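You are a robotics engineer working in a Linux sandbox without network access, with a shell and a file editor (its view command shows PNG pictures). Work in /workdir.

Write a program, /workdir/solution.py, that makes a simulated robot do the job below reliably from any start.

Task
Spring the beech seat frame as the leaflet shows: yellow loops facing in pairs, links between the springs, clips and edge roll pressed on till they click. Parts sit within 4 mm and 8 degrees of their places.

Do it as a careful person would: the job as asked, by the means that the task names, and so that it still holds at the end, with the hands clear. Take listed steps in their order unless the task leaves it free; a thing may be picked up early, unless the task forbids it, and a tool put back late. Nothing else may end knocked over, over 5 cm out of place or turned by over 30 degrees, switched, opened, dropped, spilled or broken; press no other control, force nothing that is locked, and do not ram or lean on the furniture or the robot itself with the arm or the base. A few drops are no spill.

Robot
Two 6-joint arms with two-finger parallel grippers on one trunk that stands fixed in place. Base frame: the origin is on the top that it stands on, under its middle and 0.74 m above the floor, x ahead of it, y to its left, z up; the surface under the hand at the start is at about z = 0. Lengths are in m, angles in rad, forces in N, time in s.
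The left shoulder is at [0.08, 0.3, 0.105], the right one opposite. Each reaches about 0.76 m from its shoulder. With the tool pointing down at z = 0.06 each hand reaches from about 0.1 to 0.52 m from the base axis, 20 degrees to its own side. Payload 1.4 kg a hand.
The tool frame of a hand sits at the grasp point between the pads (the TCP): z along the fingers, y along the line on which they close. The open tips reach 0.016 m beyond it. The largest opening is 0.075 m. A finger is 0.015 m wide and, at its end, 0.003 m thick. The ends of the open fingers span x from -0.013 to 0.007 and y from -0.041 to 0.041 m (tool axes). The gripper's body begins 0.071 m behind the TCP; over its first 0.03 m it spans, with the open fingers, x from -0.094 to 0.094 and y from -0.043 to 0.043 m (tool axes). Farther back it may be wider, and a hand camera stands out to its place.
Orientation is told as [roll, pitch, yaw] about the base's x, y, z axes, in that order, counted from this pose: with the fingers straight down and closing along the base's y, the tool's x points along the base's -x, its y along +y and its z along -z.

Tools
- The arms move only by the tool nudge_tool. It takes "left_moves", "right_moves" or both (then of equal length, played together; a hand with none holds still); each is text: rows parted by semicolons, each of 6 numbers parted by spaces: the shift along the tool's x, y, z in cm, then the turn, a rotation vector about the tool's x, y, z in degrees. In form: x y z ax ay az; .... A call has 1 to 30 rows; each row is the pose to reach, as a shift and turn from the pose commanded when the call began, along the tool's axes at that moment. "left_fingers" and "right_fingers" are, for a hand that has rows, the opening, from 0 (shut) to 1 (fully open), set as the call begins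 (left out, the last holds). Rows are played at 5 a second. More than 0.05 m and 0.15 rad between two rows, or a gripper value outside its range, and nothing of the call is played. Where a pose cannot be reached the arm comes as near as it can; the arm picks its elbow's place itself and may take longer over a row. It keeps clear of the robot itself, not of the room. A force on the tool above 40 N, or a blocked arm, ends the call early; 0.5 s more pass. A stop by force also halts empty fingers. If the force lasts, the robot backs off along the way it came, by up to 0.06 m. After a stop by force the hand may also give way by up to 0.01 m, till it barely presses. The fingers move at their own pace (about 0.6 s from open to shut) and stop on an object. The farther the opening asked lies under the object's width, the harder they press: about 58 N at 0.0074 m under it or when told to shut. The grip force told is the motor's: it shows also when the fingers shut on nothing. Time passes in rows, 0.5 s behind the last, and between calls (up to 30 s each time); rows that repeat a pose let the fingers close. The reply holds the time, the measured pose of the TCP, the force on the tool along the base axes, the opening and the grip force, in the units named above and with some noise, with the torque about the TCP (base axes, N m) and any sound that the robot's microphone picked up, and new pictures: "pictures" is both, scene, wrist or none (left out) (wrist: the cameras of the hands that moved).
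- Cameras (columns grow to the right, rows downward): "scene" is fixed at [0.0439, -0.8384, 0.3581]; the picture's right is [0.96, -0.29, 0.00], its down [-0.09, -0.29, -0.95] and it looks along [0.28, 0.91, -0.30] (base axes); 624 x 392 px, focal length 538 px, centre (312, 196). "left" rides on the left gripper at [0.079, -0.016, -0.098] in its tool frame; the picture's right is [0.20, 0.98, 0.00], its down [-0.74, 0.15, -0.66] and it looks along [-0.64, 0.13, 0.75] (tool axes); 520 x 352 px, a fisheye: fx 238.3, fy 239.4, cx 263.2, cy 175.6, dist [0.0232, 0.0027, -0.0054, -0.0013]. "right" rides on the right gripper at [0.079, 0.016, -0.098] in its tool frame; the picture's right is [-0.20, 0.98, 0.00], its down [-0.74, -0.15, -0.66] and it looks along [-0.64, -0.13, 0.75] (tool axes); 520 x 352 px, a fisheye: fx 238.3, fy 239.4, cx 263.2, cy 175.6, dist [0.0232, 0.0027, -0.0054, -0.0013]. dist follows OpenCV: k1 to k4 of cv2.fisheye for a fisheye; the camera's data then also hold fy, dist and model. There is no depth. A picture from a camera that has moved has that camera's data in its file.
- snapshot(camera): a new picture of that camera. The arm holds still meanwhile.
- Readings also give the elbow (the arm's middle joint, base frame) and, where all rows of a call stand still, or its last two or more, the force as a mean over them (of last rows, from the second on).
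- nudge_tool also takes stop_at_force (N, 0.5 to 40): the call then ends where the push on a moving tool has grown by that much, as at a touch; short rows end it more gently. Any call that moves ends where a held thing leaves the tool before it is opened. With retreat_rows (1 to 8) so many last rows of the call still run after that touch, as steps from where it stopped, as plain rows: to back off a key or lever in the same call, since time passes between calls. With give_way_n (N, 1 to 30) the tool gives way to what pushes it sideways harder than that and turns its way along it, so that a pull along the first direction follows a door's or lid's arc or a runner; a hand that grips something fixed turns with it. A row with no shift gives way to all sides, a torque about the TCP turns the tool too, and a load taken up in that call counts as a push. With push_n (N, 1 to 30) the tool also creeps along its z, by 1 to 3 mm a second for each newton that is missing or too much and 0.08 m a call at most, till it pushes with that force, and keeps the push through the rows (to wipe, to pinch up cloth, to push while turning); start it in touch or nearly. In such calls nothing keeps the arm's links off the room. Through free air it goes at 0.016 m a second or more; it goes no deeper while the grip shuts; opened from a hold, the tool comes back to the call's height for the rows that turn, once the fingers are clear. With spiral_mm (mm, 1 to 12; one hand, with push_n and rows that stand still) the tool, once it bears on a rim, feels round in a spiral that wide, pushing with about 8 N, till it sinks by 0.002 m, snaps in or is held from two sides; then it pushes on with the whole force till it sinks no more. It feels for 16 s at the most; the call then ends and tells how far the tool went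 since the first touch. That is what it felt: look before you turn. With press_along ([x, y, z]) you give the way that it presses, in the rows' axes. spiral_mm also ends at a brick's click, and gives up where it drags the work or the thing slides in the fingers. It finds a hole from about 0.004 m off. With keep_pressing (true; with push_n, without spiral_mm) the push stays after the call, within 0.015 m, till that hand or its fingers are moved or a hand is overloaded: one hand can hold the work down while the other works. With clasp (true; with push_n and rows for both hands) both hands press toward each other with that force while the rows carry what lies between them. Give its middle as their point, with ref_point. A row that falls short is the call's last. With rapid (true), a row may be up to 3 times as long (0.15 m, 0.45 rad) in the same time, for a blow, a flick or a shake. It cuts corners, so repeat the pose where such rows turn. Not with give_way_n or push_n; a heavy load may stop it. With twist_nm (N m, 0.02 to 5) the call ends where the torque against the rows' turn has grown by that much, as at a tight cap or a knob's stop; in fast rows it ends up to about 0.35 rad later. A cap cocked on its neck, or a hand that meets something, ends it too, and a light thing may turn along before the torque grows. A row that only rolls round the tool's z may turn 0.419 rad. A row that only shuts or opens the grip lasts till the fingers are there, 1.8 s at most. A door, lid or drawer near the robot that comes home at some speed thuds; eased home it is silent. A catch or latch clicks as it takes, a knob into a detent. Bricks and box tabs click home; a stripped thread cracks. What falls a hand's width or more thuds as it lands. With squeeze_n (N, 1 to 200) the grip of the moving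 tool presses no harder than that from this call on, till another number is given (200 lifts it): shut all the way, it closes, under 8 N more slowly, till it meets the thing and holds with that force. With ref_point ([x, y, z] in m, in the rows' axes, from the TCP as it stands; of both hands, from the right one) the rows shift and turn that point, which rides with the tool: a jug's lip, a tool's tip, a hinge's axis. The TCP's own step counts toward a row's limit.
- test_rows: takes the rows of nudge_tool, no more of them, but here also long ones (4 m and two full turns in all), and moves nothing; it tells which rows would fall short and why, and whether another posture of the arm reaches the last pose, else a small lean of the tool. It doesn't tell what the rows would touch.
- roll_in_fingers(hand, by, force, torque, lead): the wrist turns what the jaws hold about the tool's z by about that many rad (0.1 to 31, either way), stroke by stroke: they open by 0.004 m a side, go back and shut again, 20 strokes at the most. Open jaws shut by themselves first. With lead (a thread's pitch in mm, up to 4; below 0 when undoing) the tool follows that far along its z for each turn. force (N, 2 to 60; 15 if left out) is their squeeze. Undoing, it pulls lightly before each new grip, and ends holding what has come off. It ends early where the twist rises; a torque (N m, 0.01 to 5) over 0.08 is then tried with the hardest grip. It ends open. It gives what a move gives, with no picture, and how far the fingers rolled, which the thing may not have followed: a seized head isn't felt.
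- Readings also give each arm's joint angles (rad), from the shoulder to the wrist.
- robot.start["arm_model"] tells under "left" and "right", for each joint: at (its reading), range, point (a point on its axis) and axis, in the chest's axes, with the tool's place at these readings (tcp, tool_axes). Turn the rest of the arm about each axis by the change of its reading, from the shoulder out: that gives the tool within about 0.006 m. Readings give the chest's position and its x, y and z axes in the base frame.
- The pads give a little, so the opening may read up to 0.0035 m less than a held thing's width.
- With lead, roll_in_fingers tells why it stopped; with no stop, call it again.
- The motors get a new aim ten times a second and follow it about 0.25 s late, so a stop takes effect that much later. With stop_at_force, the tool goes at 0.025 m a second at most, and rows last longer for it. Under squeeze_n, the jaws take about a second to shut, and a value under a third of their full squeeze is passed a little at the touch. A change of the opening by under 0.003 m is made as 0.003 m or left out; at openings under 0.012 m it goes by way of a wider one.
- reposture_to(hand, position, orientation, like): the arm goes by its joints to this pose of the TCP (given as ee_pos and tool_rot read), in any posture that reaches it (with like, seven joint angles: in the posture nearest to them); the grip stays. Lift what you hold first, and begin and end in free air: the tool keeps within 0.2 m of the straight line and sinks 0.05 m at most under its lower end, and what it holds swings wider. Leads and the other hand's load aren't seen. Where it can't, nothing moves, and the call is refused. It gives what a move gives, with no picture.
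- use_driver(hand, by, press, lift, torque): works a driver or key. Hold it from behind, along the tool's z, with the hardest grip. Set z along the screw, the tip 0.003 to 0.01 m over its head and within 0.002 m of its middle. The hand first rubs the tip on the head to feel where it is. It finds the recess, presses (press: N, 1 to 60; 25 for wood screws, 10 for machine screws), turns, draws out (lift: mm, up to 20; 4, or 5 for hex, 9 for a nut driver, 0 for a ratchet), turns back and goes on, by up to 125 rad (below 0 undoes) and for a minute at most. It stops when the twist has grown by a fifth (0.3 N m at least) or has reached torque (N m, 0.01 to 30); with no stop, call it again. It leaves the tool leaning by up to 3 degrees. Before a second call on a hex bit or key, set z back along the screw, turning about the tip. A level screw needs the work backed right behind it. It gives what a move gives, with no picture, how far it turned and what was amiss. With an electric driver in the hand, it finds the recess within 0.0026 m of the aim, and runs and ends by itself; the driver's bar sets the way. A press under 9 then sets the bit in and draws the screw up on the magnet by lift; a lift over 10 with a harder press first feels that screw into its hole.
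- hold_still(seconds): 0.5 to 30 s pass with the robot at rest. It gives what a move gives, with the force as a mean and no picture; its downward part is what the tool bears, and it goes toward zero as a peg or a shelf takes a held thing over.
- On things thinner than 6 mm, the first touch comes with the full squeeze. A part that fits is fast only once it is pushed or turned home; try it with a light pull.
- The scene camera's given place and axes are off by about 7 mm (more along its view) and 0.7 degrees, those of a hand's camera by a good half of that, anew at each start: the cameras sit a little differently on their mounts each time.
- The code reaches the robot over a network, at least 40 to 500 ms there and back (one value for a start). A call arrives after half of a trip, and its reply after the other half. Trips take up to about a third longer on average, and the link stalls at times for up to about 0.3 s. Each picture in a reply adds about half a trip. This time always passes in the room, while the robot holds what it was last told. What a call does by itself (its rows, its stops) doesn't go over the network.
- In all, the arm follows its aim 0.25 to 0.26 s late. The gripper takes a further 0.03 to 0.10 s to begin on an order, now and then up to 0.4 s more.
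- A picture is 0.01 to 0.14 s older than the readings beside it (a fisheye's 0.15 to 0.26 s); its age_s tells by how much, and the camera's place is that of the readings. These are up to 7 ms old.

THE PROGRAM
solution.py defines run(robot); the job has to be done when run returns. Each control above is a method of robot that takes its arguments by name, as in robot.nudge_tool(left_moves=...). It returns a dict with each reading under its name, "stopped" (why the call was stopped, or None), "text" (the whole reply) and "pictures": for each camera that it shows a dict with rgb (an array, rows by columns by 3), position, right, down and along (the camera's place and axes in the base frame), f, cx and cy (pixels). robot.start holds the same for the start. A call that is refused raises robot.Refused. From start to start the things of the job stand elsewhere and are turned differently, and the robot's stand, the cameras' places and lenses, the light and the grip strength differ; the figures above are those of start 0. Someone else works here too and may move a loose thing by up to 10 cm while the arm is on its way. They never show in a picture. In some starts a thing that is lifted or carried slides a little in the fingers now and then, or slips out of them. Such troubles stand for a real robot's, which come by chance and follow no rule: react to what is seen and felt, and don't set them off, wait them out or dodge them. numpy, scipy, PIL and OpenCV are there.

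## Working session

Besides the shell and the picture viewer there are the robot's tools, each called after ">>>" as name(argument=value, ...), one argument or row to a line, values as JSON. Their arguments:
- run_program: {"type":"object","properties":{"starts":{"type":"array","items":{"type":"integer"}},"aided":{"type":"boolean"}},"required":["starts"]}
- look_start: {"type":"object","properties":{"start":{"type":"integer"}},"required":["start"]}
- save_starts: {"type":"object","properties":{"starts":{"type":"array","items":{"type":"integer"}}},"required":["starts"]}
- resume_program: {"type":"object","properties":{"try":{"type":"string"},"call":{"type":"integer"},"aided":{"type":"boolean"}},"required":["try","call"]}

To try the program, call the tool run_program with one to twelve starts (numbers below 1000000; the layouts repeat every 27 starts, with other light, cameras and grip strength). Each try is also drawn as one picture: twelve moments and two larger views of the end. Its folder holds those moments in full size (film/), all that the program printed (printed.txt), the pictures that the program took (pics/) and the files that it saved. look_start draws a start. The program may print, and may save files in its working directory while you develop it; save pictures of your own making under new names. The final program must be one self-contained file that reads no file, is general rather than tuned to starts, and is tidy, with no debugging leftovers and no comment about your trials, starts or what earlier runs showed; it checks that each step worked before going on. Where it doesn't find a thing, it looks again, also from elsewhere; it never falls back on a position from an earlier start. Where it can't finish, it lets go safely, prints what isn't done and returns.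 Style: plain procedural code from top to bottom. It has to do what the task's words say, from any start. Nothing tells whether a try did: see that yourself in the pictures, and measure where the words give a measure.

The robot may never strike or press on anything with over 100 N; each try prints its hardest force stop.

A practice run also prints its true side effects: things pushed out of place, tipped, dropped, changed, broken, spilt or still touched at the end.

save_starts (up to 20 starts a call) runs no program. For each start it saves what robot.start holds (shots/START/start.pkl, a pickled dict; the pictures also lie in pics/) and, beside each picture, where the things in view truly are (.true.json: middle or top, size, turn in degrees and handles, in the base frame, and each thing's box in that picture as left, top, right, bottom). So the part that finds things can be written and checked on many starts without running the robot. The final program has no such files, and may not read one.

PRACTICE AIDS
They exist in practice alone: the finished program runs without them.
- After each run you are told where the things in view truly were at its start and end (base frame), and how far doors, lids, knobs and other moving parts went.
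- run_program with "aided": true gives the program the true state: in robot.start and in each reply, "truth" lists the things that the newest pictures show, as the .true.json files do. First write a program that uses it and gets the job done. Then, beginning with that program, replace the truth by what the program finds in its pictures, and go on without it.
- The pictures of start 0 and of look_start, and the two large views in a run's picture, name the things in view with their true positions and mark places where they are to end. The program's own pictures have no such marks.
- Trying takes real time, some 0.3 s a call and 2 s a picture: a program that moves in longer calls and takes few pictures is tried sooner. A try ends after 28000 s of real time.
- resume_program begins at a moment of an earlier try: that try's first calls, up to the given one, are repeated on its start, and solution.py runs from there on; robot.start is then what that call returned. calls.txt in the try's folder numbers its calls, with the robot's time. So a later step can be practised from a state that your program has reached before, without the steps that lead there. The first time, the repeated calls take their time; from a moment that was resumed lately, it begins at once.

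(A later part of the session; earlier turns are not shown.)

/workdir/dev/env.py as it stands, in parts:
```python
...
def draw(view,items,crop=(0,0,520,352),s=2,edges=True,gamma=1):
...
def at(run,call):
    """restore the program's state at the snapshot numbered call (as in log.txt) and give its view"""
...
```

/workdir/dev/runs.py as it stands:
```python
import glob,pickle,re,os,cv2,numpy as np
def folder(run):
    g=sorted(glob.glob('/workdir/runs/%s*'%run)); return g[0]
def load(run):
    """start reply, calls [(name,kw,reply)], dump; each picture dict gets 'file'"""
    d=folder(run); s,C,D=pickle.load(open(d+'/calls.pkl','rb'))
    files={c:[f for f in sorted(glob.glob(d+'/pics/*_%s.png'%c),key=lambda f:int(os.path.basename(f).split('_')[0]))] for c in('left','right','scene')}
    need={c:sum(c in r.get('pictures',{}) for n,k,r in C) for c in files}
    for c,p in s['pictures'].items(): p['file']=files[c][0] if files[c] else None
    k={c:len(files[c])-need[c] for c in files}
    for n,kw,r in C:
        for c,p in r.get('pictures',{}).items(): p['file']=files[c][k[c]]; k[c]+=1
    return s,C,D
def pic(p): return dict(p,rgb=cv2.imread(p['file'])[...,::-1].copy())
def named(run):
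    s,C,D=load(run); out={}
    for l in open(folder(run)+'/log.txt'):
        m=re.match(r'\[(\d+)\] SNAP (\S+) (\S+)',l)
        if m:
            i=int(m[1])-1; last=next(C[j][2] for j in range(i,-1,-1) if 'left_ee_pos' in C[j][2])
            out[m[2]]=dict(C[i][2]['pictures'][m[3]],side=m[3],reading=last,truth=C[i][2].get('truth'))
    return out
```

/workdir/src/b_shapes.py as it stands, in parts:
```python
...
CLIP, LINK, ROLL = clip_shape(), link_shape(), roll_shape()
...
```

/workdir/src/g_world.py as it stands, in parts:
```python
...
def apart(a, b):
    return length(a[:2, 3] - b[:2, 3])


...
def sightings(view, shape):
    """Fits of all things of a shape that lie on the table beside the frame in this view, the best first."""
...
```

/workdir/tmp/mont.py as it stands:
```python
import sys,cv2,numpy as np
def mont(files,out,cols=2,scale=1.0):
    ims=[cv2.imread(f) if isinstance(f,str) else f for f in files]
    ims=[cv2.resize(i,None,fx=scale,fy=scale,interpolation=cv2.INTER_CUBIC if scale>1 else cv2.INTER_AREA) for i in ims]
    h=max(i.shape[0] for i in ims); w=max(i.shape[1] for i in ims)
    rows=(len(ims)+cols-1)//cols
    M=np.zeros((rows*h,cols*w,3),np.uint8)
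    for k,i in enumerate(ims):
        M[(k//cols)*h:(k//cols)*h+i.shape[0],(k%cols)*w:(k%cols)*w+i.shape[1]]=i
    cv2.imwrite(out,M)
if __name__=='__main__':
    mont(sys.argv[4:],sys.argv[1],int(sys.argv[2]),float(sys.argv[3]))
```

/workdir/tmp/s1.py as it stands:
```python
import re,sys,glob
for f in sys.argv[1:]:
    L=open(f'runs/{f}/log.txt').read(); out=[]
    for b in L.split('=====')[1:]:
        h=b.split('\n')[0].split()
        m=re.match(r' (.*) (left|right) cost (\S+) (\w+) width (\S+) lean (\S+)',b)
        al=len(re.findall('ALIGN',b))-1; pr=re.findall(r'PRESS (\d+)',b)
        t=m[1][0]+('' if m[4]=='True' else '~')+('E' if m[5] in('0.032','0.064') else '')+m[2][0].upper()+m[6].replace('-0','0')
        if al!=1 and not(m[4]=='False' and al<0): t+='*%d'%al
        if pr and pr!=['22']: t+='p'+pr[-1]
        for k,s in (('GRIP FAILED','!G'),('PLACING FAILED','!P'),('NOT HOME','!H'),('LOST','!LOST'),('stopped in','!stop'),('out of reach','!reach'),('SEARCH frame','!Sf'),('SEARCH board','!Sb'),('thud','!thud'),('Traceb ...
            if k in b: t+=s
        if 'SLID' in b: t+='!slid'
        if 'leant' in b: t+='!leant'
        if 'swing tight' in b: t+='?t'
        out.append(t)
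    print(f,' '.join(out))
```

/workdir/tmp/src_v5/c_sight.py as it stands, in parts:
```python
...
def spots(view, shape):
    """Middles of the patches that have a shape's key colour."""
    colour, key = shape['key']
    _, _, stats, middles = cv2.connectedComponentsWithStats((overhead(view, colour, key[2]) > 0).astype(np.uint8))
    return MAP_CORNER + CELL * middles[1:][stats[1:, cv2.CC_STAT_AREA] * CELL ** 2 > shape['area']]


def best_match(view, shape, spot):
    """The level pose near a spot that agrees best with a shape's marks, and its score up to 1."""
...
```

>>> run_program(
  starts=[57,84,28,32,37,41,42,44,46,48,50,58],
)

```text
start 57: the program ran to its end; ended at 1141 s after 421 calls; force stops 0; side effects: none; picture: runs/027_start57/film.png
truly, at the start (base frame, m): beech seat frame middle [0.345, 0.027, 0.022], turned -91.0 degrees; zigzag spring middle [0.153, 0.339, 0.01], turned 0.0 degrees; zigzag spring middle [0.299, 0.374, 0.01], turned 12.0 degrees; zigzag spring middle [0.397, 0.348, 0.01], turned -5.0 degrees; zigzag spring middle [0.498, 0.416, 0.01], turned 8.0 degrees; spring link middle [0.367, -0.301, 0.01], turned 156.0 degrees; spring link middle [0.555, -0.373, 0.01], turned -88.0 degrees; spring link middle [0.596, -0.237, 0.01], turned -85.0 degrees; spring link middle [0.493, -0.283, 0.01], turned -68.0 degrees; spring clip middle [0.208, -0.269, 0.019], turned -111.0 degrees; spring clip middle [0.192, -0.312, 0.019], turned -111.0 degrees; spring clip middle [0.176, -0.355, 0.019], turned -111.0 degrees; spring clip middle [0.159, -0.398, 0.019], turned -111.0 degrees; spring clip middle [0.261, -0.289, 0.019], turned -111.0 degrees; spring clip middle [0.244, -0.332, 0.019], turned -111.0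 degrees; spring clip middle [0.228, -0.375, 0.019], turned -111.0 degrees
truly, at the end (base frame, m): beech seat frame middle [0.345, 0.027, 0.022], turned -91.0 degrees; zigzag spring middle [0.354, 0.058, 0.038], turned 89.0 degrees; zigzag spring middle [0.356, 0.118, 0.038], turned -91.0 degrees; zigzag spring middle [0.354, -0.003, 0.038], turned -90.0 degrees; zigzag spring middle [0.353, -0.066, 0.038], turned 89.0 degrees; spring link middle [0.354, 0.09, 0.048], turned -91.0 degrees; spring link middle [0.329, 0.028, 0.048], turned 90.0 degrees; spring link middle [0.378, 0.028, 0.048], turned -90.0 degrees; spring link middle [0.353, -0.034, 0.048], turned 90.0 degrees; spring clip middle [0.245, 0.121, 0.031], turned 89.0 degrees; spring clip middle [0.245, 0.059, 0.031], turned 89.0 degrees; spring clip middle [0.466, 0.119, 0.031], turned 90.0 degrees; spring clip middle [0.464, -0.067, 0.031], turned -91.0 degrees; spring clip middle [0.465, 0.057, 0.031], turned -91.0 degrees; spring clip middle [0.244, -0.003, 0.031], turned -91.0 degrees; spring clip middle [0.464, -0.005, 0.031], turned 89.0 degrees

start 84: the program ran to its end; ended at 1099 s after 440 calls; force stops 0; side effects: none; picture: runs/027_start84/film.png
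truly, at the start (base frame, m): beech seat frame middle [0.345, 0.027, 0.022], turned -91.0 degrees; zigzag spring middle [0.153, 0.339, 0.01], turned 0.0 degrees; zigzag spring middle [0.299, 0.374, 0.01], turned 12.0 degrees; zigzag spring middle [0.397, 0.348, 0.01], turned -5.0 degrees; zigzag spring middle [0.498, 0.416, 0.01], turned 8.0 degrees; spring link middle [0.367, -0.301, 0.01], turned 156.0 degrees; spring link middle [0.555, -0.373, 0.01], turned -88.0 degrees; spring link middle [0.596, -0.237, 0.01], turned -85.0 degrees; spring link middle [0.493, -0.283, 0.01], turned -68.0 degrees; spring clip middle [0.208, -0.269, 0.019], turned -111.0 degrees; spring clip middle [0.192, -0.312, 0.019], turned -111.0 degrees; spring clip middle [0.261, -0.289, 0.019], turned -111.0 degrees; spring clip middle [0.244, -0.332, 0.019], turned -111.0 degrees; spring clip middle [0.228, -0.375, 0.019], turned -111.0 degrees; spring clip middle [0.212, -0.418, 0.019], turned -111.0 degrees; edge roll middle [0.412, -0.196, 0.013], turned 3.0 degrees
truly, at the end (base frame, m): beech seat frame middle [0.345, 0.027, 0.022], turned -91.0 degrees; zigzag spring middle [0.356, 0.057, 0.038], turned 89.0 degrees; zigzag spring middle [0.356, 0.118, 0.038], turned -91.0 degrees; zigzag spring middle [0.354, -0.004, 0.038], turned -91.0 degrees; zigzag spring middle [0.354, -0.067, 0.038], turned 89.0 degrees; spring link middle [0.356, 0.089, 0.048], turned -90.0 degrees; spring link middle [0.33, 0.028, 0.048], turned 89.0 degrees; spring link middle [0.378, 0.026, 0.048], turned -91.0 degrees; spring link middle [0.355, -0.035, 0.048], turned -91.0 degrees; spring clip middle [0.245, 0.121, 0.031], turned 89.0 degrees; spring clip middle [0.245, 0.059, 0.031], turned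 89.0 degrees; spring clip middle [0.466, 0.119, 0.031], turned 90.0 degrees; spring clip middle [0.464, -0.067, 0.031], turned -91.0 degrees; spring clip middle [0.465, 0.057, 0.031], turned -91.0 degrees; spring clip middle [0.244, -0.003, 0.031], turned -91.0 degrees; spring clip middle [0.465, -0.005, 0.031], turned -91.0 degrees

start 28: the program ran to its end; ended at 1165 s after 411 calls; force stops 0; side effects: none; picture: runs/027_start28/film.png
truly, at the start (base frame, m): beech seat frame middle [0.319, 0.194, 0.022], turned 0.0 degrees; zigzag spring middle [0.142, 0.558, 0.01], turned -28.0 degrees; zigzag spring middle [0.318, 0.569, 0.01], turned -30.0 degrees; zigzag spring middle [0.435, 0.607, 0.01], turned 0.0 degrees; zigzag spring middle [0.557, 0.591, 0.01], turned -5.0 degrees; spring link middle [0.427, -0.071, 0.01], turned 103.0 degrees; spring link middle [0.443, -0.211, 0.01], turned -123.0 degrees; spring link middle [0.566, -0.114, 0.01], turned 27.0 degrees; spring link middle [0.489, -0.097, 0.01], turned -86.0 degrees; spring clip middle [0.209, -0.061, 0.019], turned -79.0 degrees; spring clip middle [0.218, -0.106, 0.019], turned -79.0 degrees; spring clip middle [0.227, -0.151, 0.019], turned -79.0 degrees; spring clip middle [0.236, -0.196, 0.019], turned -79.0 degrees; spring clip middle [0.264, -0.05, 0.019], turned -79.0 degrees; spring clip middle [0.273, -0.095, 0.019], turned -79.0 degrees; spring clip middle [0.282, -0.14, 0.019], turned -79.0 degrees
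truly, at the end (base frame, m): beech seat frame middle [0.319, 0.194, 0.022], turned 0.0 degrees; zigzag spring middle [0.227, 0.203, 0.038], turned 0.0 degrees; zigzag spring middle [0.349, 0.203, 0.038], turned 0.0 degrees; zigzag spring middle [0.288, 0.203, 0.038], turned -180.0 degrees; zigzag spring middle [0.412, 0.204, 0.038], turned 180.0 degrees; spring link middle [0.381, 0.204, 0.048], turned -178.0 degrees; spring link middle [0.257, 0.203, 0.048], turned -178.0 degrees; spring link middle [0.319, 0.227, 0.048], turned 180.0 degrees; spring link middle [0.319, 0.179, 0.048], turned 180.0 degrees; spring clip middle [0.226, 0.315, 0.031], turned -180.0 degrees; spring clip middle [0.412, 0.314, 0.031], turned 180.0 degrees; spring clip middle [0.287, 0.094, 0.031], turned 0.0 degrees; spring clip middle [0.225, 0.094, 0.031], turned 0.0 degrees; spring clip middle [0.411, 0.093, 0.031], turned -180.0 degrees; spring clip middle [0.35, 0.314, 0.031], turned -180.0 degrees; spring clip middle [0.288, 0.314, 0.031], turned -180.0 degrees
Not done: the edge roll at x = 0.000, y = -0.146 on the frame.

start 32: the program ran to its end; ended at 1001 s after 393 calls; force stops 0; side effects: none; picture: runs/027_start32/film.png
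truly, at the start (base frame, m): beech seat frame middle [0.396, 0.119, 0.022], turned -95.0 degrees; zigzag spring middle [0.163, 0.387, 0.01], turned 178.0 degrees; zigzag spring middle [0.325, 0.493, 0.01], turned -17.0 degrees; zigzag spring middle [0.419, 0.465, 0.01], turned 0.0 degrees; zigzag spring middle [0.519, 0.465, 0.01], turned 10.0 degrees; spring link middle [0.45, -0.188, 0.01], turned -77.0 degrees; spring link middle [0.437, -0.274, 0.01], turned -94.0 degrees; spring link middle [0.507, -0.198, 0.01], turned -78.0 degrees; spring link middle [0.578, -0.213, 0.01], turned 3.0 degrees; spring clip middle [0.307, -0.161, 0.019], turned -128.0 degrees; spring clip middle [0.279, -0.197, 0.019], turned -128.0 degrees; spring clip middle [0.25, -0.233, 0.019], turned -128.0 degrees; spring clip middle [0.222, -0.269, 0.019], turned -128.0 degrees; spring clip middle [0.351, -0.196, 0.019], turned -128.0 degrees; spring clip middle [0.323, -0.232, 0.019], turned -128.0 degrees; spring clip middle [0.294, -0.268, 0.019], turned -128.0 degrees
truly, at the end (base frame, m): beech seat frame middle [0.396, 0.119, 0.022], turned -95.0 degrees; zigzag spring middle [0.398, 0.026, 0.038], turned 86.0 degrees; zigzag spring middle [0.414, 0.21, 0.038], turned -95.0 degrees; zigzag spring middle [0.402, 0.087, 0.038], turned -95.0 degrees; zigzag spring middle [0.407, 0.148, 0.038], turned 85.0 degrees; spring link middle [0.4, 0.056, 0.048], turned -94.0 degrees; spring link middle [0.411, 0.179, 0.048], turned -96.0 degrees; spring link middle [0.38, 0.12, 0.048], turned -95.0 degrees; spring link middle [0.429, 0.116, 0.048], turned 85.0 degrees; spring clip middle [0.513, 0.078, 0.031], turned -95.0 degrees; spring clip middle [0.523, 0.202, 0.031], turned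 -95.0 degrees; spring clip middle [0.518, 0.14, 0.031], turned -95.0 degrees; spring clip middle [0.299, 0.157, 0.031], turned 85.0 degrees; spring clip middle [0.294, 0.096, 0.031], turned 85.0 degrees; spring clip middle [0.304, 0.219, 0.031], turned -95.0 degrees; spring clip middle [0.508, 0.016, 0.031], turned -95.0 degrees

start 37: the program ran to its end; ended at 961 s after 386 calls; force stops 0; side effects: none; picture: runs/027_start37/film.png
truly, at the start (base frame, m): beech seat frame middle [0.384, 0.225, 0.022], turned -85.0 degrees; zigzag spring middle [0.146, 0.545, 0.01], turned 29.0 degrees; zigzag spring middle [0.301, 0.598, 0.01], turned -2.0 degrees; zigzag spring middle [0.395, 0.576, 0.01], turned 11.0 degrees; zigzag spring middle [0.545, 0.567, 0.01], turned 163.0 degrees; spring link middle [0.416, -0.053, 0.01], turned -107.0 degrees; spring link middle [0.444, -0.195, 0.01], turned -68.0 degrees; spring link middle [0.526, -0.047, 0.01], turned -112.0 degrees; spring link middle [0.606, -0.175, 0.01], turned -65.0 degrees; spring clip middle [0.258, -0.094, 0.019], turned -80.0 degrees; spring clip middle [0.266, -0.14, 0.019], turned -80.0 degrees; spring clip middle [0.274, -0.185, 0.019], turned -80.0 degrees; spring clip middle [0.281, -0.23, 0.019], turned -80.0 degrees; spring clip middle [0.313, -0.085, 0.019], turned -80.0 degrees; spring clip middle [0.321, -0.13, 0.019], turned -80.0 degrees; spring clip middle [0.329, -0.176, 0.019], turned -80.0 degrees
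truly, at the end (base frame, m): beech seat frame middle [0.384, 0.225, 0.022], turned -85.0 degrees; zigzag spring middle [0.385, 0.318, 0.038], turned -85.0 degrees; zigzag spring middle [0.396, 0.195, 0.038], turned -85.0 degrees; zigzag spring middle [0.391, 0.257, 0.038], turned 95.0 degrees; zigzag spring middle [0.401, 0.133, 0.038], turned 95.0 degrees; spring link middle [0.388, 0.288, 0.048], turned -84.0 degrees; spring link middle [0.418, 0.228, 0.048], turned -85.0 degrees; spring link middle [0.399, 0.165, 0.048], turned -85.0 degrees; spring link middle [0.37, 0.224, 0.048], turned 95.0 degrees; spring clip middle [0.496, 0.328, 0.031], turned -85.0 degrees; spring clip middle [0.282, 0.248, 0.031], turned -85.0 degrees; spring clip middle [0.507, 0.205, 0.031], turned -85.0 degrees; spring clip middle [0.287, 0.186, 0.031], turned -85.0 degrees; spring clip middle [0.501, 0.267, 0.031], turned -85.0 degrees; spring clip middle [0.276, 0.309, 0.031], turned 95.0 degrees; spring clip middle [0.512, 0.143, 0.031], turned -85.0 degrees

start 41: the program ran to its end; ended at 974 s after 396 calls; force stops 0; side effects: none; picture: runs/027_start41/film.png
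truly, at the start (base frame, m): beech seat frame middle [0.395, 0.076, 0.022], turned -97.0 degrees; zigzag spring middle [0.165, 0.319, 0.01], turned -4.0 degrees; zigzag spring middle [0.274, 0.443, 0.01], turned -14.0 degrees; zigzag spring middle [0.408, 0.411, 0.01], turned 5.0 degrees; zigzag spring middle [0.508, 0.434, 0.01], turned -1.0 degrees; spring link middle [0.41, -0.24, 0.01], turned 18.0 degrees; spring link middle [0.529, -0.362, 0.01], turned -94.0 degrees; spring link middle [0.529, -0.234, 0.01], turned -72.0 degrees; spring link middle [0.629, -0.317, 0.01], turned -103.0 degrees; spring clip middle [0.267, -0.256, 0.019], turned -88.0 degrees; spring clip middle [0.269, -0.302, 0.019], turned -88.0 degrees; spring clip middle [0.27, -0.348, 0.019], turned -88.0 degrees; spring clip middle [0.272, -0.394, 0.019], turned -88.0 degrees; spring clip middle [0.323, -0.254, 0.019], turned -88.0 degrees; spring clip middle [0.325, -0.3, 0.019], turned -88.0 degrees; spring clip middle [0.326, -0.346, 0.019], turned -88.0 degrees
truly, at the end (base frame, m): beech seat frame middle [0.395, 0.075, 0.022], turned -97.0 degrees; zigzag spring middle [0.393, -0.018, 0.038], turned 83.0 degrees; zigzag spring middle [0.407, 0.104, 0.038], turned 83.0 degrees; zigzag spring middle [0.415, 0.165, 0.038], turned -97.0 degrees; zigzag spring middle [0.4, 0.044, 0.038], turned -96.0 degrees; spring link middle [0.397, 0.013, 0.048], turned 83.0 degrees; spring link middle [0.38, 0.076, 0.048], turned 84.0 degrees; spring link middle [0.409, 0.134, 0.048], turned 82.0 degrees; spring link middle [0.429, 0.072, 0.048], turned -96.0 degrees; spring clip middle [0.306, 0.18, 0.031], turned -97.0 degrees; spring clip middle [0.299, 0.118, 0.031], turned 83.0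 degrees; spring clip middle [0.518, 0.092, 0.031], turned -97.0 degrees; spring clip middle [0.525, 0.154, 0.031], turned -97.0 degrees; spring clip middle [0.284, -0.005, 0.031], turned -96.0 degrees; spring clip middle [0.291, 0.057, 0.031], turned -96.0 degrees; spring clip middle [0.51, 0.03, 0.031], turned -96.0 degrees

start 42: the program ran to its end; ended at 1094 s after 407 calls; force stops 0; side effects: none; picture: runs/027_start42/film.png
truly, at the start (base frame, m): beech seat frame middle [0.304, 0.156, 0.022], turned 5.0 degrees; zigzag spring middle [0.163, 0.454, 0.01], turned 6.0 degrees; zigzag spring middle [0.288, 0.489, 0.01], turned -6.0 degrees; zigzag spring middle [0.394, 0.46, 0.01], turned -6.0 degrees; zigzag spring middle [0.515, 0.47, 0.01], turned -27.0 degrees; spring link middle [0.428, -0.199, 0.01], turned -34.0 degrees; spring link middle [0.414, -0.287, 0.01], turned -129.0 degrees; spring link middle [0.506, -0.079, 0.01], turned -91.0 degrees; spring link middle [0.498, -0.188, 0.01], turned -75.0 degrees; spring clip middle [0.275, -0.186, 0.019], turned -110.0 degrees; spring clip middle [0.26, -0.229, 0.019], turned -110.0 degrees; spring clip middle [0.244, -0.272, 0.019], turned -110.0 degrees; spring clip middle [0.228, -0.315, 0.019], turned -110.0 degrees; spring clip middle [0.328, -0.205, 0.019], turned -110.0 degrees; spring clip middle [0.312, -0.248, 0.019], turned -110.0 degrees; spring clip middle [0.297, -0.291, 0.019], turned -110.0 degrees
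truly, at the end (base frame, m): beech seat frame middle [0.304, 0.156, 0.022], turned 5.0 degrees; zigzag spring middle [0.272, 0.162, 0.038], turned -175.0 degrees; zigzag spring middle [0.333, 0.167, 0.038], turned 5.0 degrees; zigzag spring middle [0.211, 0.157, 0.038], turned 5.0 degrees; zigzag spring middle [0.396, 0.174, 0.038], turned -175.0 degrees; spring link middle [0.305, 0.14, 0.048], turned 5.0 degrees; spring link middle [0.241, 0.159, 0.048], turned 4.0 degrees; spring link middle [0.3, 0.188, 0.048], turned -175.0 degrees; spring link middle [0.364, 0.171, 0.048], turned 5.0 degrees; spring clip middle [0.262, 0.273, 0.031], turned -175.0 degrees; spring clip middle [0.386, 0.284, 0.031], turned 5.0 degrees; spring clip middle [0.201, 0.268, 0.031], turned -175.0 degrees; spring clip middle [0.405, 0.065, 0.031], turned -176.0 degrees; spring clip middle [0.324, 0.279, 0.031], turned -175.0 degrees; spring clip middle [0.344, 0.059, 0.031], turned 5.0 degrees; spring clip middle [0.282, 0.054, 0.031], turned 5.0 degrees

start 44: the program ran to its end; ended at 1027 s after 421 calls; force stops 0; side effects: none; picture: runs/027_start44/film.png
truly, at the start (base frame, m): beech seat frame middle [0.335, 0.223, 0.022], turned -170.0 degrees; zigzag spring middle [0.246, 0.531, 0.01], turned -15.0 degrees; zigzag spring middle [0.355, 0.576, 0.01], turned 1.0 degrees; zigzag spring middle [0.419, 0.565, 0.01], turned 0.0 degrees; zigzag spring middle [0.493, 0.561, 0.01], turned -1.0 degrees; spring link middle [0.392, -0.07, 0.01], turned 107.0 degrees; spring link middle [0.409, -0.203, 0.01], turned -99.0 degrees; spring link middle [0.549, -0.106, 0.01], turned -65.0 degrees; spring link middle [0.481, -0.198, 0.01], turned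 -90.0 degrees; spring clip middle [0.127, -0.068, 0.019], turned -65.0 degrees; spring clip middle [0.147, -0.11, 0.019], turned -65.0 degrees; spring clip middle [0.167, -0.151, 0.019], turned -65.0 degrees; spring clip middle [0.186, -0.193, 0.019], turned -65.0 degrees; spring clip middle [0.178, -0.044, 0.019], turned -65.0 degrees; spring clip middle [0.198, -0.086, 0.019], turned -65.0 degrees; spring clip middle [0.217, -0.127, 0.019], turned -65.0 degrees
truly, at the end (base frame, m): beech seat frame middle [0.335, 0.223, 0.022], turned -170.0 degrees; zigzag spring middle [0.306, 0.208, 0.038], turned -170.0 degrees; zigzag spring middle [0.428, 0.23, 0.038], turned -170.0 degrees; zigzag spring middle [0.246, 0.198, 0.038], turned 10.0 degrees; zigzag spring middle [0.366, 0.219, 0.038], turned 10.0 degrees; spring link middle [0.397, 0.224, 0.048], turned -170.0 degrees; spring link middle [0.276, 0.202, 0.048], turned 10.0 degrees; spring link middle [0.331, 0.237, 0.048], turned 10.0 degrees; spring link middle [0.339, 0.189, 0.048], turned 10.0 degrees; spring clip middle [0.348, 0.327, 0.031], turned -170.0 degrees; spring clip middle [0.409, 0.338, 0.031], turned 10.0 degrees; spring clip middle [0.386, 0.11, 0.031], turned 10.0 degrees; spring clip middle [0.447, 0.12, 0.031], turned 10.0 degrees; spring clip middle [0.226, 0.306, 0.031], turned -170.0 degrees; spring clip middle [0.287, 0.316, 0.031], turned -170.0 degrees; spring clip middle [0.325, 0.099, 0.031], turned 10.0 degrees

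start 46: the program ran to its end; ended at 1015 s after 395 calls; force stops 0; side effects: none; picture: runs/027_start46/film.png
truly, at the start (base frame, m): beech seat frame middle [0.397, 0.236, 0.022], turned -92.0 degrees; zigzag spring middle [0.188, 0.496, 0.01], turned 3.0 degrees; zigzag spring middle [0.329, 0.547, 0.01], turned -175.0 degrees; zigzag spring middle [0.403, 0.575, 0.01], turned -1.0 degrees; zigzag spring middle [0.516, 0.563, 0.01], turned -1.0 degrees; spring link middle [0.377, -0.111, 0.01], turned -95.0 degrees; spring link middle [0.446, -0.175, 0.01], turned -92.0 degrees; spring link middle [0.553, -0.106, 0.01], turned -79.0 degrees; spring link middle [0.421, -0.257, 0.01], turned 150.0 degrees; spring clip middle [0.217, -0.101, 0.019], turned -83.0 degrees; spring clip middle [0.222, -0.147, 0.019], turned -83.0 degrees; spring clip middle [0.228, -0.192, 0.019], turned -83.0 degrees; spring clip middle [0.233, -0.238, 0.019], turned -83.0 degrees; spring clip middle [0.273, -0.094, 0.019], turned -83.0 degrees; spring clip middle [0.278, -0.14, 0.019], turned -83.0 degrees; spring clip middle [0.284, -0.186, 0.019], turned -83.0 degrees
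truly, at the end (base frame, m): beech seat frame middle [0.397, 0.236, 0.022], turned -92.0 degrees; zigzag spring middle [0.41, 0.329, 0.038], turned -92.0 degrees; zigzag spring middle [0.406, 0.206, 0.038], turned -93.0 degrees; zigzag spring middle [0.404, 0.144, 0.038], turned 88.0 degrees; zigzag spring middle [0.409, 0.267, 0.038], turned 88.0 degrees; spring link middle [0.409, 0.298, 0.048], turned 88.0 degrees; spring link middle [0.406, 0.174, 0.048], turned -92.0 degrees; spring link middle [0.433, 0.235, 0.048], turned 88.0 degrees; spring link middle [0.384, 0.238, 0.048], turned 88.0 degrees; spring clip middle [0.521, 0.325, 0.031], turned -92.0 degrees; spring clip middle [0.3, 0.332, 0.031], turned 87.0 degrees; spring clip middle [0.514, 0.139, 0.031], turned -93.0 degrees; spring clip middle [0.518, 0.263, 0.031], turned -92.0 degrees; spring clip middle [0.298, 0.27, 0.031], turned 88.0 degrees; spring clip middle [0.296, 0.208, 0.031], turned -92.0 degrees; edge roll middle [0.262, 0.241, 0.045], turned 88.0 degrees

start 48: the program ran to its end; ended at 898 s after 363 calls; force stops 0; side effects: none; picture: runs/027_start48/film.png
truly, at the start (base frame, m): beech seat frame middle [0.339, 0.043, 0.022], turned -77.0 degrees; zigzag spring middle [0.156, 0.362, 0.01], turned -178.0 degrees; zigzag spring middle [0.273, 0.368, 0.01], turned 7.0 degrees; zigzag spring middle [0.39, 0.377, 0.01], turned -1.0 degrees; zigzag spring middle [0.515, 0.407, 0.01], turned -171.0 degrees; spring link middle [0.542, -0.26, 0.01], turned -72.0 degrees; spring link middle [0.364, -0.274, 0.01], turned 52.0 degrees; spring link middle [0.467, -0.257, 0.01], turned -74.0 degrees; spring link middle [0.486, -0.372, 0.01], turned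 -124.0 degrees; spring clip middle [0.18, -0.255, 0.019], turned -79.0 degrees; spring clip middle [0.188, -0.3, 0.019], turned -79.0 degrees; spring clip middle [0.197, -0.346, 0.019], turned -79.0 degrees; spring clip middle [0.205, -0.391, 0.019], turned -79.0 degrees; spring clip middle [0.235, -0.245, 0.019], turned -79.0 degrees; spring clip middle [0.243, -0.29, 0.019], turned -79.0 degrees; spring clip middle [0.252, -0.335, 0.019], turned -79.0 degrees
truly, at the end (base frame, m): beech seat frame middle [0.339, 0.043, 0.022], turned -77.0 degrees; zigzag spring middle [0.369, -0.046, 0.038], turned 102.0 degrees; zigzag spring middle [0.355, 0.013, 0.038], turned -77.0 degrees; zigzag spring middle [0.328, 0.134, 0.038], turned -77.0 degrees; zigzag spring middle [0.342, 0.073, 0.038], turned 102.0 degrees; spring link middle [0.373, 0.048, 0.048], turned 102.0 degrees; spring link middle [0.336, 0.104, 0.048], turned 103.0 degrees; spring link middle [0.326, 0.037, 0.048], turned 102.0 degrees; spring link middle [0.364, -0.017, 0.048], turned -77.0 degrees; spring clip middle [0.234, 0.051, 0.031], turned 103.0 degrees; spring clip middle [0.463, 0.04, 0.031], turned -77.0 degrees; spring clip middle [0.477, -0.021, 0.031], turned -77.0 degrees; spring clip middle [0.221, 0.112, 0.031], turned -77.0 degrees; spring clip middle [0.436, 0.16, 0.031], turned -77.0 degrees; spring clip middle [0.262, -0.07, 0.031], turned -77.0 degrees; spring clip middle [0.248, -0.009, 0.031], turned -77.0 degrees

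start 50: the program ran to its end; ended at 966 s after 379 calls; force stops 0; side effects: none; picture: runs/027_start50/film.png
truly, at the start (base frame, m): beech seat frame middle [0.308, 0.186, 0.022], turned -80.0 degrees; zigzag spring middle [0.253, 0.502, 0.01], turned 7.0 degrees; zigzag spring middle [0.348, 0.507, 0.01], turned -1.0 degrees; zigzag spring middle [0.426, 0.536, 0.01], turned -1.0 degrees; zigzag spring middle [0.498, 0.55, 0.01], turned 0.0 degrees; spring link middle [0.351, -0.108, 0.01], turned -72.0 degrees; spring link middle [0.392, -0.24, 0.01], turned -55.0 degrees; spring link middle [0.594, -0.121, 0.01], turned -116.0 degrees; spring link middle [0.512, -0.169, 0.01], turned -75.0 degrees; spring clip middle [0.153, -0.125, 0.019], turned -60.0 degrees; spring clip middle [0.176, -0.165, 0.019], turned -60.0 degrees; spring clip middle [0.199, -0.204, 0.019], turned -60.0 degrees; spring clip middle [0.222, -0.244, 0.019], turned -60.0 degrees; spring clip middle [0.201, -0.097, 0.019], turned -60.0 degrees; spring clip middle [0.224, -0.137, 0.019], turned -60.0 degrees; spring clip middle [0.248, -0.176, 0.019], turned -60.0 degrees
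truly, at the end (base frame, m): beech seat frame middle [0.308, 0.186, 0.022], turned -80.0 degrees; zigzag spring middle [0.302, 0.279, 0.038], turned -80.0 degrees; zigzag spring middle [0.322, 0.159, 0.038], turned -80.0 degrees; zigzag spring middle [0.312, 0.216, 0.038], turned 100.0 degrees; zigzag spring middle [0.334, 0.097, 0.038], turned 100.0 degrees; spring link middle [0.307, 0.248, 0.048], turned -81.0 degrees; spring link middle [0.327, 0.127, 0.048], turned 100.0 degrees; spring link middle [0.341, 0.192, 0.048], turned -79.0 degrees; spring link middle [0.293, 0.182, 0.048], turned -80.0 degrees; spring clip middle [0.432, 0.177, 0.031], turned 100.0 degrees; spring clip middle [0.204, 0.199, 0.031], turned -80.0 degrees; spring clip middle [0.193, 0.26, 0.031], turned -80.0 degrees; spring clip middle [0.215, 0.138, 0.031], turned 100.0 degrees; spring clip middle [0.41, 0.299, 0.031], turned -80.0 degrees; spring clip middle [0.421, 0.238, 0.031], turned -80.0 degrees; spring clip middle [0.443, 0.116, 0.031], turned -80.0 degrees

start 58: the program ran to its end; ended at 1103 s after 441 calls; force stops 0; side effects: none; picture: runs/027_start58/film.png
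truly, at the start (base frame, m): beech seat frame middle [0.393, 0.124, 0.022], turned -3.0 degrees; zigzag spring middle [0.252, 0.439, 0.01], turned -7.0 degrees; zigzag spring middle [0.339, 0.417, 0.01], turned -4.0 degrees; zigzag spring middle [0.421, 0.419, 0.01], turned -2.0 degrees; zigzag spring middle [0.588, 0.502, 0.01], turned 13.0 degrees; spring link middle [0.416, -0.241, 0.01], turned -54.0 degrees; spring link middle [0.399, -0.354, 0.01], turned -122.0 degrees; spring link middle [0.618, -0.207, 0.01], turned 148.0 degrees; spring link middle [0.547, -0.286, 0.01], turned -77.0 degrees; spring clip middle [0.195, -0.245, 0.019], turned -71.0 degrees; spring clip middle [0.21, -0.288, 0.019], turned -71.0 degrees; spring clip middle [0.225, -0.332, 0.019], turned -71.0 degrees; spring clip middle [0.24, -0.375, 0.019], turned -71.0 degrees; spring clip middle [0.248, -0.226, 0.019], turned -71.0 degrees; spring clip middle [0.263, -0.27, 0.019], turned -71.0 degrees; spring clip middle [0.278, -0.313, 0.019], turned -71.0 degrees
truly, at the end (base frame, m): beech seat frame middle [0.393, 0.124, 0.022], turned -3.0 degrees; zigzag spring middle [0.362, 0.135, 0.038], turned 177.0 degrees; zigzag spring middle [0.301, 0.139, 0.038], turned -3.0 degrees; zigzag spring middle [0.423, 0.132, 0.038], turned -3.0 degrees; zigzag spring middle [0.487, 0.131, 0.038], turned 177.0 degrees; spring link middle [0.455, 0.13, 0.048], turned 0.0 degrees; spring link middle [0.332, 0.136, 0.048], turned -3.0 degrees; spring link middle [0.392, 0.108, 0.048], turned 177.0 degrees; spring link middle [0.393, 0.157, 0.048], turned -3.0 degrees; spring clip middle [0.368, 0.246, 0.031], turned -3.0 degrees; spring clip middle [0.43, 0.243, 0.031], turned -3.0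 degrees; spring clip middle [0.481, 0.02, 0.031], turned -3.0 degrees; spring clip middle [0.492, 0.24, 0.031], turned -3.0 degrees; spring clip middle [0.306, 0.249, 0.031], turned -3.0 degrees; spring clip middle [0.419, 0.023, 0.031], turned -3.0 degrees; spring clip middle [0.357, 0.026, 0.031], turned -3.0 degrees
```

```bash
cd /workdir; python3 tmp/s1.py $(ls runs | grep ^027); cat tmp/lg.sh; grep -n "edge roll" runs/027_start28/log.txt | head -30
```

```text
027_start28 sL0 sL0 s~L15 sL0 s~L35 sL5?t cL-10?t cR20?t cR15*2 cR10 cL-5?t cL5 cL-5 cL0?t l~R5 lL0?t lL20 l~R25?t lL0?t lR-30?t
027_start32 sL5 sL0 s~L-15 sL10 sL10 cL35 cR30 cL35*-1!G cER35*-1!G cER35!stop cL30*2 cR-15*2 cL25*2 cR-5 cR5 l~R0 lL0*2?t lR20 lR35 lR25*2 eR15p29
027_start37 sL0 sL0 sL35 sL5?t cEL30?t cER30*2?t cEL25?t cL-10 cR25?t cEL15?t cL15 cL10?t lR45*-1!G lL-20?t lL-5 l~ER30?t lL0?t l~R0?t lL-5?t eL10p29
027_start41 sL15 sL5 s~L-30 sL20 sL-10 c~R0 cL20*3 c~R0 cL20 cR35*2 cER25 cR20 cR-10 cR10 cR0 lR35*2 lR15 lER30*3 lR20 eR10p29
027_start42 sL0 sL0 s~L15 sL0 sL-10 c~ER5 cL-10 cL40*6 cEL35*2 cL30 cER20 cR10 cR5 cR5 l~R0 lL10 lR-10 lR-25 lR30 eR5p29
027_start44 s~L5 sL10 sL0 sL20 sL10?t cEL20?t cEL15 cR20*2?t cL-5*2?t cL0 cR10*2?t cL0?t cL0 l~R0 lL5*-1!G?t lEL0 lL20 l~ER20?t lL10?t l~R0?t lL5?t eL10
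027_start46 sL0 sL0 sL20 sL5?t cEL30?t cEL25*-1!G cER30?t cEL20?t cL15 cL-5 cR-10*2?t cL15?t cL15?t lR40 lL20?t l~R0?t lL0?t l~ER20?t lL-5?t eL5p29?t
027_start48 sL10 sL0 s~L-35 sL15 sL15 cER-35*2 cEL35 cR-35*2 cR30 cER-10 cR10 cR-5 cR0 lR20 lR10 lR20*2 lR10 eR0p29
027_start50 sL0 sL0 s~L15 sL0 sL5?t cL-30?t cEL20 cER15*2?t cL0?t cL-15 cL10 cR5?t cL0?t lR20 lL15?t lR40?t lR30?t eR15?t
027_start57 sL10 sL0 sL-40*6!P sL5 s~L10 sL15 cEL40*-1!G cEL40*-1!G c~R-35 cL10 cR-35*2 cER-30?t cER30!reach cR-30 cER20 cR-5 cR-5 lR20*2 lR5 lER25 lR20 eR0p29
027_start58 sL5 sL0 s~L0 sL0 s~L30 sL10 c~ER-5 cL0 c~ER-25 cL0 c~R5 cL0 cEL30*2 cER25*2!reach cR15 cR10*2 cR5*3 l~R0 lL10?t lR-15 lR-30 lR35 eR10p29
027_start84 sL10*2 sL0 sL-40*6!P sL5 s~L10 sL15 cEL40*-1!G cEL40*-1!G c~R-35 cL10 cR-35 cER-30*2?t cER30*-1!G cER30*2 cR-30 cER20 cR-5 cR-5 lR20*2 lR5*-1!G lR5 lER25 lR20*3 eR0p29
#!/bin/sh
# compact log: lg.sh RUN [from] [to]
awk -v a=${2:-0} -v b=${3:-9999} '{n=substr($1,2)+0} n>=a && n<=b' runs/$1/log.txt | grep -v -E "learn .* chi [0-9]\.[0-9] share (0\.[89]|1)" | sed -E 's/ +/ /g; s/\[ /[/g; s/ \]/]/g' | cut -c1-${W:-130}
30:[38]   found edge roll [ 0.39   0.017 -3.139] 0.81
300:[388] SEARCH edge roll [0.3902 0.0168]
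301:[390]   found edge roll [0.387 0.019 0.008] 0.34
302:[392] SEARCH edge roll [0.3874 0.0188]
303:[394]   found edge roll [ 0.387  0.019 -3.133] 0.36
305:[396] SEARCH edge roll [0.3873 0.0193]
306:[398]   found edge roll [0.387 0.018 0.006] 0.35
307:[400] SEARCH edge roll [0.3871 0.0184]
308:[402]   found edge roll [0.387 0.019 0.008] 0.34
310:[404] SEARCH edge roll [0.3874 0.0189]
311:[406]   found edge roll [0.387 0.018 0.009] 0.33
312:[408] SEARCH edge roll [0.3875 0.0183]
313:[410]   found edge roll [0.387 0.018 0.005] 0.33
```

```bash
cd /workdir; cat src/c_sight.py; cat tmp/w6.py; W=150 sh tmp/lg.sh 027_start28 380 420
```

```text
# ---------------------------------------------------------------- pictures

def ramp(value, low, high):
    return np.clip((value - low) / (high - low), 0, 1)


def colour_classes(rgb):
    """How much each pixel is of each material, judged against the green of the table."""
    logs = np.log(cv2.GaussianBlur(rgb, (0, 0), 0.7) + 4)
    hue = np.dstack([logs[..., 0] - logs[..., 1], logs[..., 2] - logs[..., 1], logs[..., 1]])
    green = np.array([-0.19, -0.17, 4.7])
    for spread in (0.13, 0.08, 0.06):
        alike = (length(hue[..., :2] - green[:2]) < spread) & (hue[..., 2] > 3.6)
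        if alike.sum() > 500:
            green = np.median(hue[alike], axis=0)
    red, blue, light = np.moveaxis(hue - green, -1, 0).astype(np.float32)
    lit = ramp(light, -1.5, -1.1)
    warm = ramp(red - blue, 0.15, 0.4)
    table = ramp(np.hypot(red, blue), 0.2, 0.08) * lit
    lemon = -blue - 1.2 * red
    yellow = ramp(lemon, -0.2, 0.0) * ramp(red, 0.05, 0.2) * ramp(light + 2.5 * np.maximum(lemon, 0), -0.3, 0.0)
    scarlet = ramp(red + 0.5 * blue, 0.45, 0.75)
    sky = ramp(blue - red, 0.03, 0.18) * ramp(blue, 0.08, 0.2) * lit
    steel = cv2.GaussianBlur(np.where(yellow > 0.5, 0.3, np.maximum(blue, -0.2) - 0.16 * light), (0, 0), 0.8)
    streak = cv2.morphologyEx(steel, cv2.MORPH_TOPHAT, cv2.getStructuringElement(cv2.MORPH_ELLIPSE, (15, 15)))
    white = (1 - warm) * (1 - table) * (1 - sky) * ramp(light, -0.6, -0.2)
    return dict(table=table, yellow=yellow, red=scarlet, blue=sky, dark=ramp(light, -0.05, -0.5),
                wood=warm * (1 - scarlet) * (1 - yellow) * lit, white=white, not_white=1 - white,
                wire=ramp(streak, 0.02, 0.08) * ramp(light - 2 * yellow, 0.3, 0), streak=cv2.GaussianBlur(streak, (0, 0), 1),
                hole=ramp(light, 0.2, -0.5))


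def camera_pose(picture):
    pose = shift(*picture['position'])
    u, _, vt = np.linalg.svd(np.array([picture['right'], picture['down'], picture['along']]).T)
    pose[:3, :3] = u @ vt
    return pose


def make_view(picture, camera):
    rgb = picture['rgb'].astype(np.float32)
    return dict(camera=camera, rgb=rgb, colours=colour_classes(rgb), dist=np.array(picture['dist']),
                focal=np.array([picture['f'], picture['fy']]), centre=np.array([picture['cx'], picture['cy']]))


def project(view, points):
    local = (points - view['camera'][:3, 3]) @ view['camera'][:3, :3]
    radius = np.maximum(np.hypot(local[..., 0], local[..., 1]), 1e-9)
    angle = np.arctan2(radius, local[..., 2])
    square = np.minimum(angle, 1.25) ** 2
    bent = angle * (1 + square * np.polyval(view['dist'][::-1], square))
    return local[..., :2] * (bent / radius)[..., None] * view['focal'] + view['centre']


def sample(image, pixels):
    pixels = pixels.astype(np.float32)
    return cv2.remap(image, pixels[..., 0], pixels[..., 1], cv2.INTER_LINEAR)


# ---------------------------------------------------------------- outlines

def rim(view, corners, spacing=2.5):
    """Points along the silhouette of a convex piece, and their tangents."""
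    rays = unit(corners - view['camera'][:3, 3])
    ahead = unit(rays.mean(0))
    across = unit(np.cross(view['camera'][:3, 1], ahead))
    plane = np.c_[rays @ across, rays @ np.cross(ahead, across)] / np.maximum(rays @ ahead, 0.01)[:, None]
    order = cv2.convexHull(plane.astype(np.float32), returnPoints=False)[:, 0]
    order = np.r_[order, order[0]]
    arc = np.r_[0, np.cumsum(length(np.diff(rays[order], axis=0)))]
    count = max(8, int(arc[-1] * view['focal'][0] / spacing))
    stops = (np.arange(count) + 0.5) * arc[-1] / count
    leg = np.searchsorted(arc, stops) - 1
    tangents = corners[order[leg + 1]] - corners[order[leg]]
    share = (stops - arc[leg]) / (arc[leg + 1] - arc[leg])
    return corners[order[leg]] + tangents * share[:, None], unit(tangents)


def paint(mask, view, shape, pose):
    """Mark the pixels that a shape covers."""
    for corners in shape.get('pieces', ()):
        loop = project(view, rim(view, apply(pose, corners), 2.0)[0])
        cv2.fillPoly(mask, [np.round(loop * 16).astype(np.int32)], 1, shift=4)
    if 'line' in shape:
        line = apply(pose, shape['line'])
        thick = int(2 * WIRE * view['focal'][0] / length(line - view['camera'][:3, 3]).min() + 1)
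        cv2.polylines(mask, [np.round(project(view, line) * 16).astype(np.int32)], False, 1, min(thick, 30), shift=4)
    return mask


def blank(view):
    return np.zeros(view['rgb'].shape[:2], np.uint8)


def blind_spot(view, tool, width):
    """Pixels outside the lens's circle or taken up by the hand."""
    rows, columns = np.indices(view['rgb'].shape[:2])
    mask = (np.hypot(columns - view['centre'][0], rows - view['centre'][1]) > 1.07 * view['focal'][0]).astype(np.uint8)
    return paint(paint(mask, view, GRIPPER_BODY, tool), view, finger_shape(width), tool)


def clear_pixels(view, covers=()):
    """Where neither the lens's rim, the hand, nor one of the given things is in the way."""
    mask = view['blind'].copy()
    for shape, pose in covers:
        paint(mask, view, shape, pose)
    return 1 - cv2.dilate(mask, np.ones((5, 5), np.uint8))


def edge_model(view, shape, pose, clear, with_details):
    """Visible edge points of a shape: place, pixel, outward normal and material."""
    groups = []
    if 'line' in shape:
        line = apply(pose, shape['line'])
        groups.append(((line, unit(np.gradient(line, axis=0))), 'streak'))
    groups += [(rim(view, apply(pose, corners)), shape['colour']) for corners in shape.get('pieces', ())]
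    if with_details:
        groups += [(rim(view, apply(pose, corners), 1.8), colour) for corners, colour in shape.get('details', ())]
    points = np.concatenate([edge[0] for edge, _ in groups])
    tangents = np.concatenate([edge[1] for edge, _ in groups])
    colours = np.concatenate([[colour] * len(edge[0]) for edge, colour in groups])
    pixels = project(view, points)
    along = unit(project(view, points + 1e-5 * tangents) - pixels)
    normals = np.c_[along[:, 1], -along[:, 0]]
    keep = sample(clear.astype(np.float32), pixels[None])[0] > 0.9
    if len(shape.get('pieces', ())) > 1:
        own = paint(blank(view), view, shape, pose).astype(np.float32)
        keep &= (sample(own, (pixels + 1.7 * normals)[None])[0] < 0.3) | (colours != shape['colour'])
    return points[keep], pixels[keep], normals[keep], colours[keep]


def find_edges(view, pixels, normals, colours, reach, clear):
    """Offset along each normal to where the material ends, or to the middle of a wire, and how plain that is."""
    steps = np.arange(-reach - 2, reach + 2.1, 0.5)
    probes = pixels[:, None] + normals[:, None] * steps[:, None]
    profile = sample(view['rgb'], probes)
    material = np.zeros(probes.shape[:2], np.float32)
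    for colour in set(colours):
        material[colours == colour] = sample(view['colours'][colour], probes[colours == colour])
    slope = length(profile[:, 5:-3] - profile[:, 3:-5])
    drop = np.clip(material[:, :-8] - material[:, 8:], 0, 1)
    wire = colours == 'streak'
    slope[wire], drop[wire] = 200 * material[wire, 4:-4], ramp(material[wire, 4:-4], 0.03, 0.12)
    drop *= sample(clear.astype(np.float32), probes)[:, 4:-4]
    steps = steps[4:-4]
    peaks = (slope[:, 1:-1] >= slope[:, :-2]) & (slope[:, 1:-1] >= slope[:, 2:])
    plain = (np.minimum(slope / 15, 1) * drop)[:, 1:-1] * peaks
    best = np.argmax(plain * np.sqrt(slope[:, 1:-1]) / (1 + (steps[1:-1] / reach) ** 2), axis=1)
    rows = np.arange(len(best))
    before, at, after = (slope[rows, best + k] for k in range(3))
    offset = steps[best + 1] + 0.25 * np.clip((after - before) / np.maximum(2 * at - before - after, 1e-3), -1, 1)
    return offset, ramp(plain[rows, best], 0.12, 0.4)


def fit(views, shape, guess, spread, covers=(), reaches=(9, 6, 4, 3, 2, 2), about=None):
    """Refine a pose on the shape's edges.

    spread holds the guess's uncertainty (three shifts, three turns) in the axes of the pose 'about'.
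    Returns the pose, how many edge points were expected and seen, their ratio, and the covariance in those axes.
    """
    about = guess if about is None else about
    local, spread = inv(about) @ guess, np.array(spread)
    clears = [clear_pixels(view, covers) for view in views]
    nudges = [from_vector(1e-5 * row) for row in np.eye(6)]
    change = np.zeros(6)
    for reach in reaches:
        base = about @ from_vector(change)
        slopes, offsets, weights = [], [], []
        for view, clear in zip(views, clears):
            points, pixels, normals, colours = edge_model(view, shape, base @ local, clear, reach <= 4)
            if len(points) < 3:
                continue
            offset, weight = find_edges(view, pixels, normals, colours, reach, clear)
            moved = np.array([project(view, apply(base @ nudge @ inv(base), points)) for nudge in nudges])
            slopes.append(np.einsum('knd,nd->nk', moved - pixels, normals) / 1e-5 * spread)
            offsets.append(offset)
            weights.append(weight)
        if not slopes:
            return dict(pose=guess, expected=0, seen=0, share=0.0, covariance=np.diag(spread ** 2))
        slopes, offsets, weights = (np.concatenate(x) for x in (slopes, offsets, weights))
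        step = np.zeros(6)
        for scale in np.geomspace(reach / 1.5, reach / 5, 4):
            weight = weights / (1 + ((offsets - slopes @ step) / scale) ** 2) / max(1.0, reach / 3) ** 2
            information = slopes.T * weight @ slopes + np.eye(6)
            step = np.linalg.solve(information, slopes.T * weight @ offsets - change / spread)
        change = to_vector(from_vector(change) @ from_vector(step * spread))
    seen = np.sum((np.abs(offsets - slopes @ step) < 1.0) & (weights > 0.3))
    return dict(pose=about @ from_vector(change) @ local, expected=len(offsets), seen=seen, share=seen / len(offsets),
                covariance=np.linalg.inv(information) * np.outer(spread, spread))


# ---------------------------------------------------------------- searching

CELL, MAP_CORNER = 0.003, np.array([-0.1, -0.81])
MAP_POINTS = MAP_CORNER + CELL * np.stack(np.meshgrid(np.arange(300), np.arange(540)), axis=-1)
RANDOM = np.random.default_rng(0)


def evidence(view, colour):
    """1 where a colour shows, -1 where another does, 0 where the picture tells nothing."""
    return (2 * view['colours'][colour] - 1) * (1 - view['blind']).astype(np.float32)


def overhead(view, colour, height):
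    """The evidence for a colour on a level plane, as a map."""
    return sample(evidence(view, colour), project(view, np.dstack([MAP_POINTS, np.full(MAP_POINTS.shape[:2], height)])))


def spots(view, shape):
    """Middles of the patches that have a shape's key colour."""
    colour, key = shape['key']
    _, _, stats, middles = cv2.connectedComponentsWithStats((overhead(view, colour, key[2]) > 0).astype(np.uint8))
    return MAP_CORNER + CELL * middles[1:][stats[1:, cv2.CC_STAT_AREA] * CELL ** 2 > shape['area']]


def best_match(view, shape, spot):
    """The level pose near a spot that agrees best with a shape's marks, and its score up to 1."""
    images = {colour: cv2.GaussianBlur(evidence(view, colour), (0, 0), 0.7) for colour in shape['marks']}
    key, scatter = np.array(shape['key'][1]) * (1, 1, 0), np.array([shape['scatter'], shape['scatter'], 0.2])
    tries = np.c_[spot + scatter[:2] * RANDOM.normal(size=(1500, 2)), RANDOM.uniform(-np.pi, np.pi, 1500)]
    for shrink in (0.5, 0.25, 0.12, 0.06, 0.03):
        heading, scores = np.exp(1j * tries[:, 2:]), 0
        for colour, marks in shape['marks'].items():
            places = (marks - key)[:, :2] @ (1, 1j) * heading + tries[:, :1] + 1j * tries[:, 1:2]
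            points = np.dstack([places.real, places.imag, np.broadcast_to(marks[:, 2], places.shape)])
            scores = scores + sample(images[colour], project(view, points)).mean(1) / len(images)
        best = tries[np.argsort(-scores)[:25]]
        tries = np.r_[best, np.repeat(best, 20, axis=0) + shrink * scatter * RANDOM.normal(size=(500, 3))]
    return flat(*best[0]) @ shift(*-key), scores.max()
exec(open('/workdir/dev/env.py').read())
# w6.py run:call ... : overlay of the belief
ims=[]; s=float(os.environ.get('S',1.5)); crop=eval(os.environ.get('CROP','(0,0,520,290)'))
log=lambda *a:None
for a in sys.argv[1:]:
    r,cs=a.split(':')
    for c in cs.split(','):
        v=at(r,int(c)); it=[]
        if os.environ.get('OV','1')=='1':
            it=[(FRAME,frame_pose(),things())]+[(p['shape'],where(p)) for p in PARTS if p['rest']==v['side']]
        ims.append(label(draw(v,it,s=s,crop=crop),'%s %d'%(r,v['call'])))
mont(ims,'tmp/m.png',int(os.environ.get('COLS',2)),1)
[386] relocate 0.67 18 [0.5 -0. -0.3 0. -0.5 3.]
[386] relocate 0.82 33 [-0.9 -0.4 0.3 -2.3 3.2 6.3]
[386] relocate 0.9 63 [-0.2 -1.1 0.1 -1. -5. -6.4]
[386] relocate 0.9 53 [-0.2 0.3 0.2 5.1 -6.2 6.2]
[388] SEARCH edge roll [0.3902 0.0168]
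[390] found edge roll [0.387 0.019 0.008] 0.34
[392] SEARCH edge roll [0.3874 0.0188]
[394] found edge roll [0.387 0.019 -3.133] 0.36
[394] STUCK
[396] SEARCH edge roll [0.3873 0.0193]
[398] found edge roll [0.387 0.018 0.006] 0.35
[400] SEARCH edge roll [0.3871 0.0184]
[402] found edge roll [0.387 0.019 0.008] 0.34
[402] STUCK
[404] SEARCH edge roll [0.3874 0.0189]
[406] found edge roll [0.387 0.018 0.009] 0.33
[408] SEARCH edge roll [0.3875 0.0183]
[410] found edge roll [0.387 0.018 0.005] 0.33
[410] STUCK
```

```bash
cd /workdir; cat > tmp/r1.py <<'E'
exec(open('/workdir/dev/env.py').read())
log=print
ims=[]
for c in (388,390):
    v=at('027_start28',c); f=sightings(v,ROLL)
    for sp in spots(v,ROLL): print(best_match(v,ROLL,sp)[1])
    print([(x['share'],x['seen'],x['expected'],x['merit'],apart(v['camera'],x['pose']),v['camera'][2,3]) for x in f])
    ims.append(draw(v,[(ROLL,x['pose']) for x in f],s=1.3))
    ims.append(cv2.resize(np.uint8(255*np.dstack([v['colours']['blue'],v['colours']['table'],v['colours']['wood']])),None,fx=1.3,fy=1.3))
mont(ims,'tmp/m.png',2,1)
E
python3 tmp/r1.py
```

```text
0.6182301
0.6196608
0.23037843
[(np.float64(0.5757575757575758), np.int64(95), 165, np.float64(0.35627606782046234), np.float64(0.17071002103868715), np.float64(0.22242445738939517))]
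0.42131606
0.5932301
0.5937886
[(np.float64(0.5748502994011976), np.int64(96), 167, np.float64(0.33838336053722634), np.float64(0.17083998575558298), np.float64(0.2215020777747593))]
```

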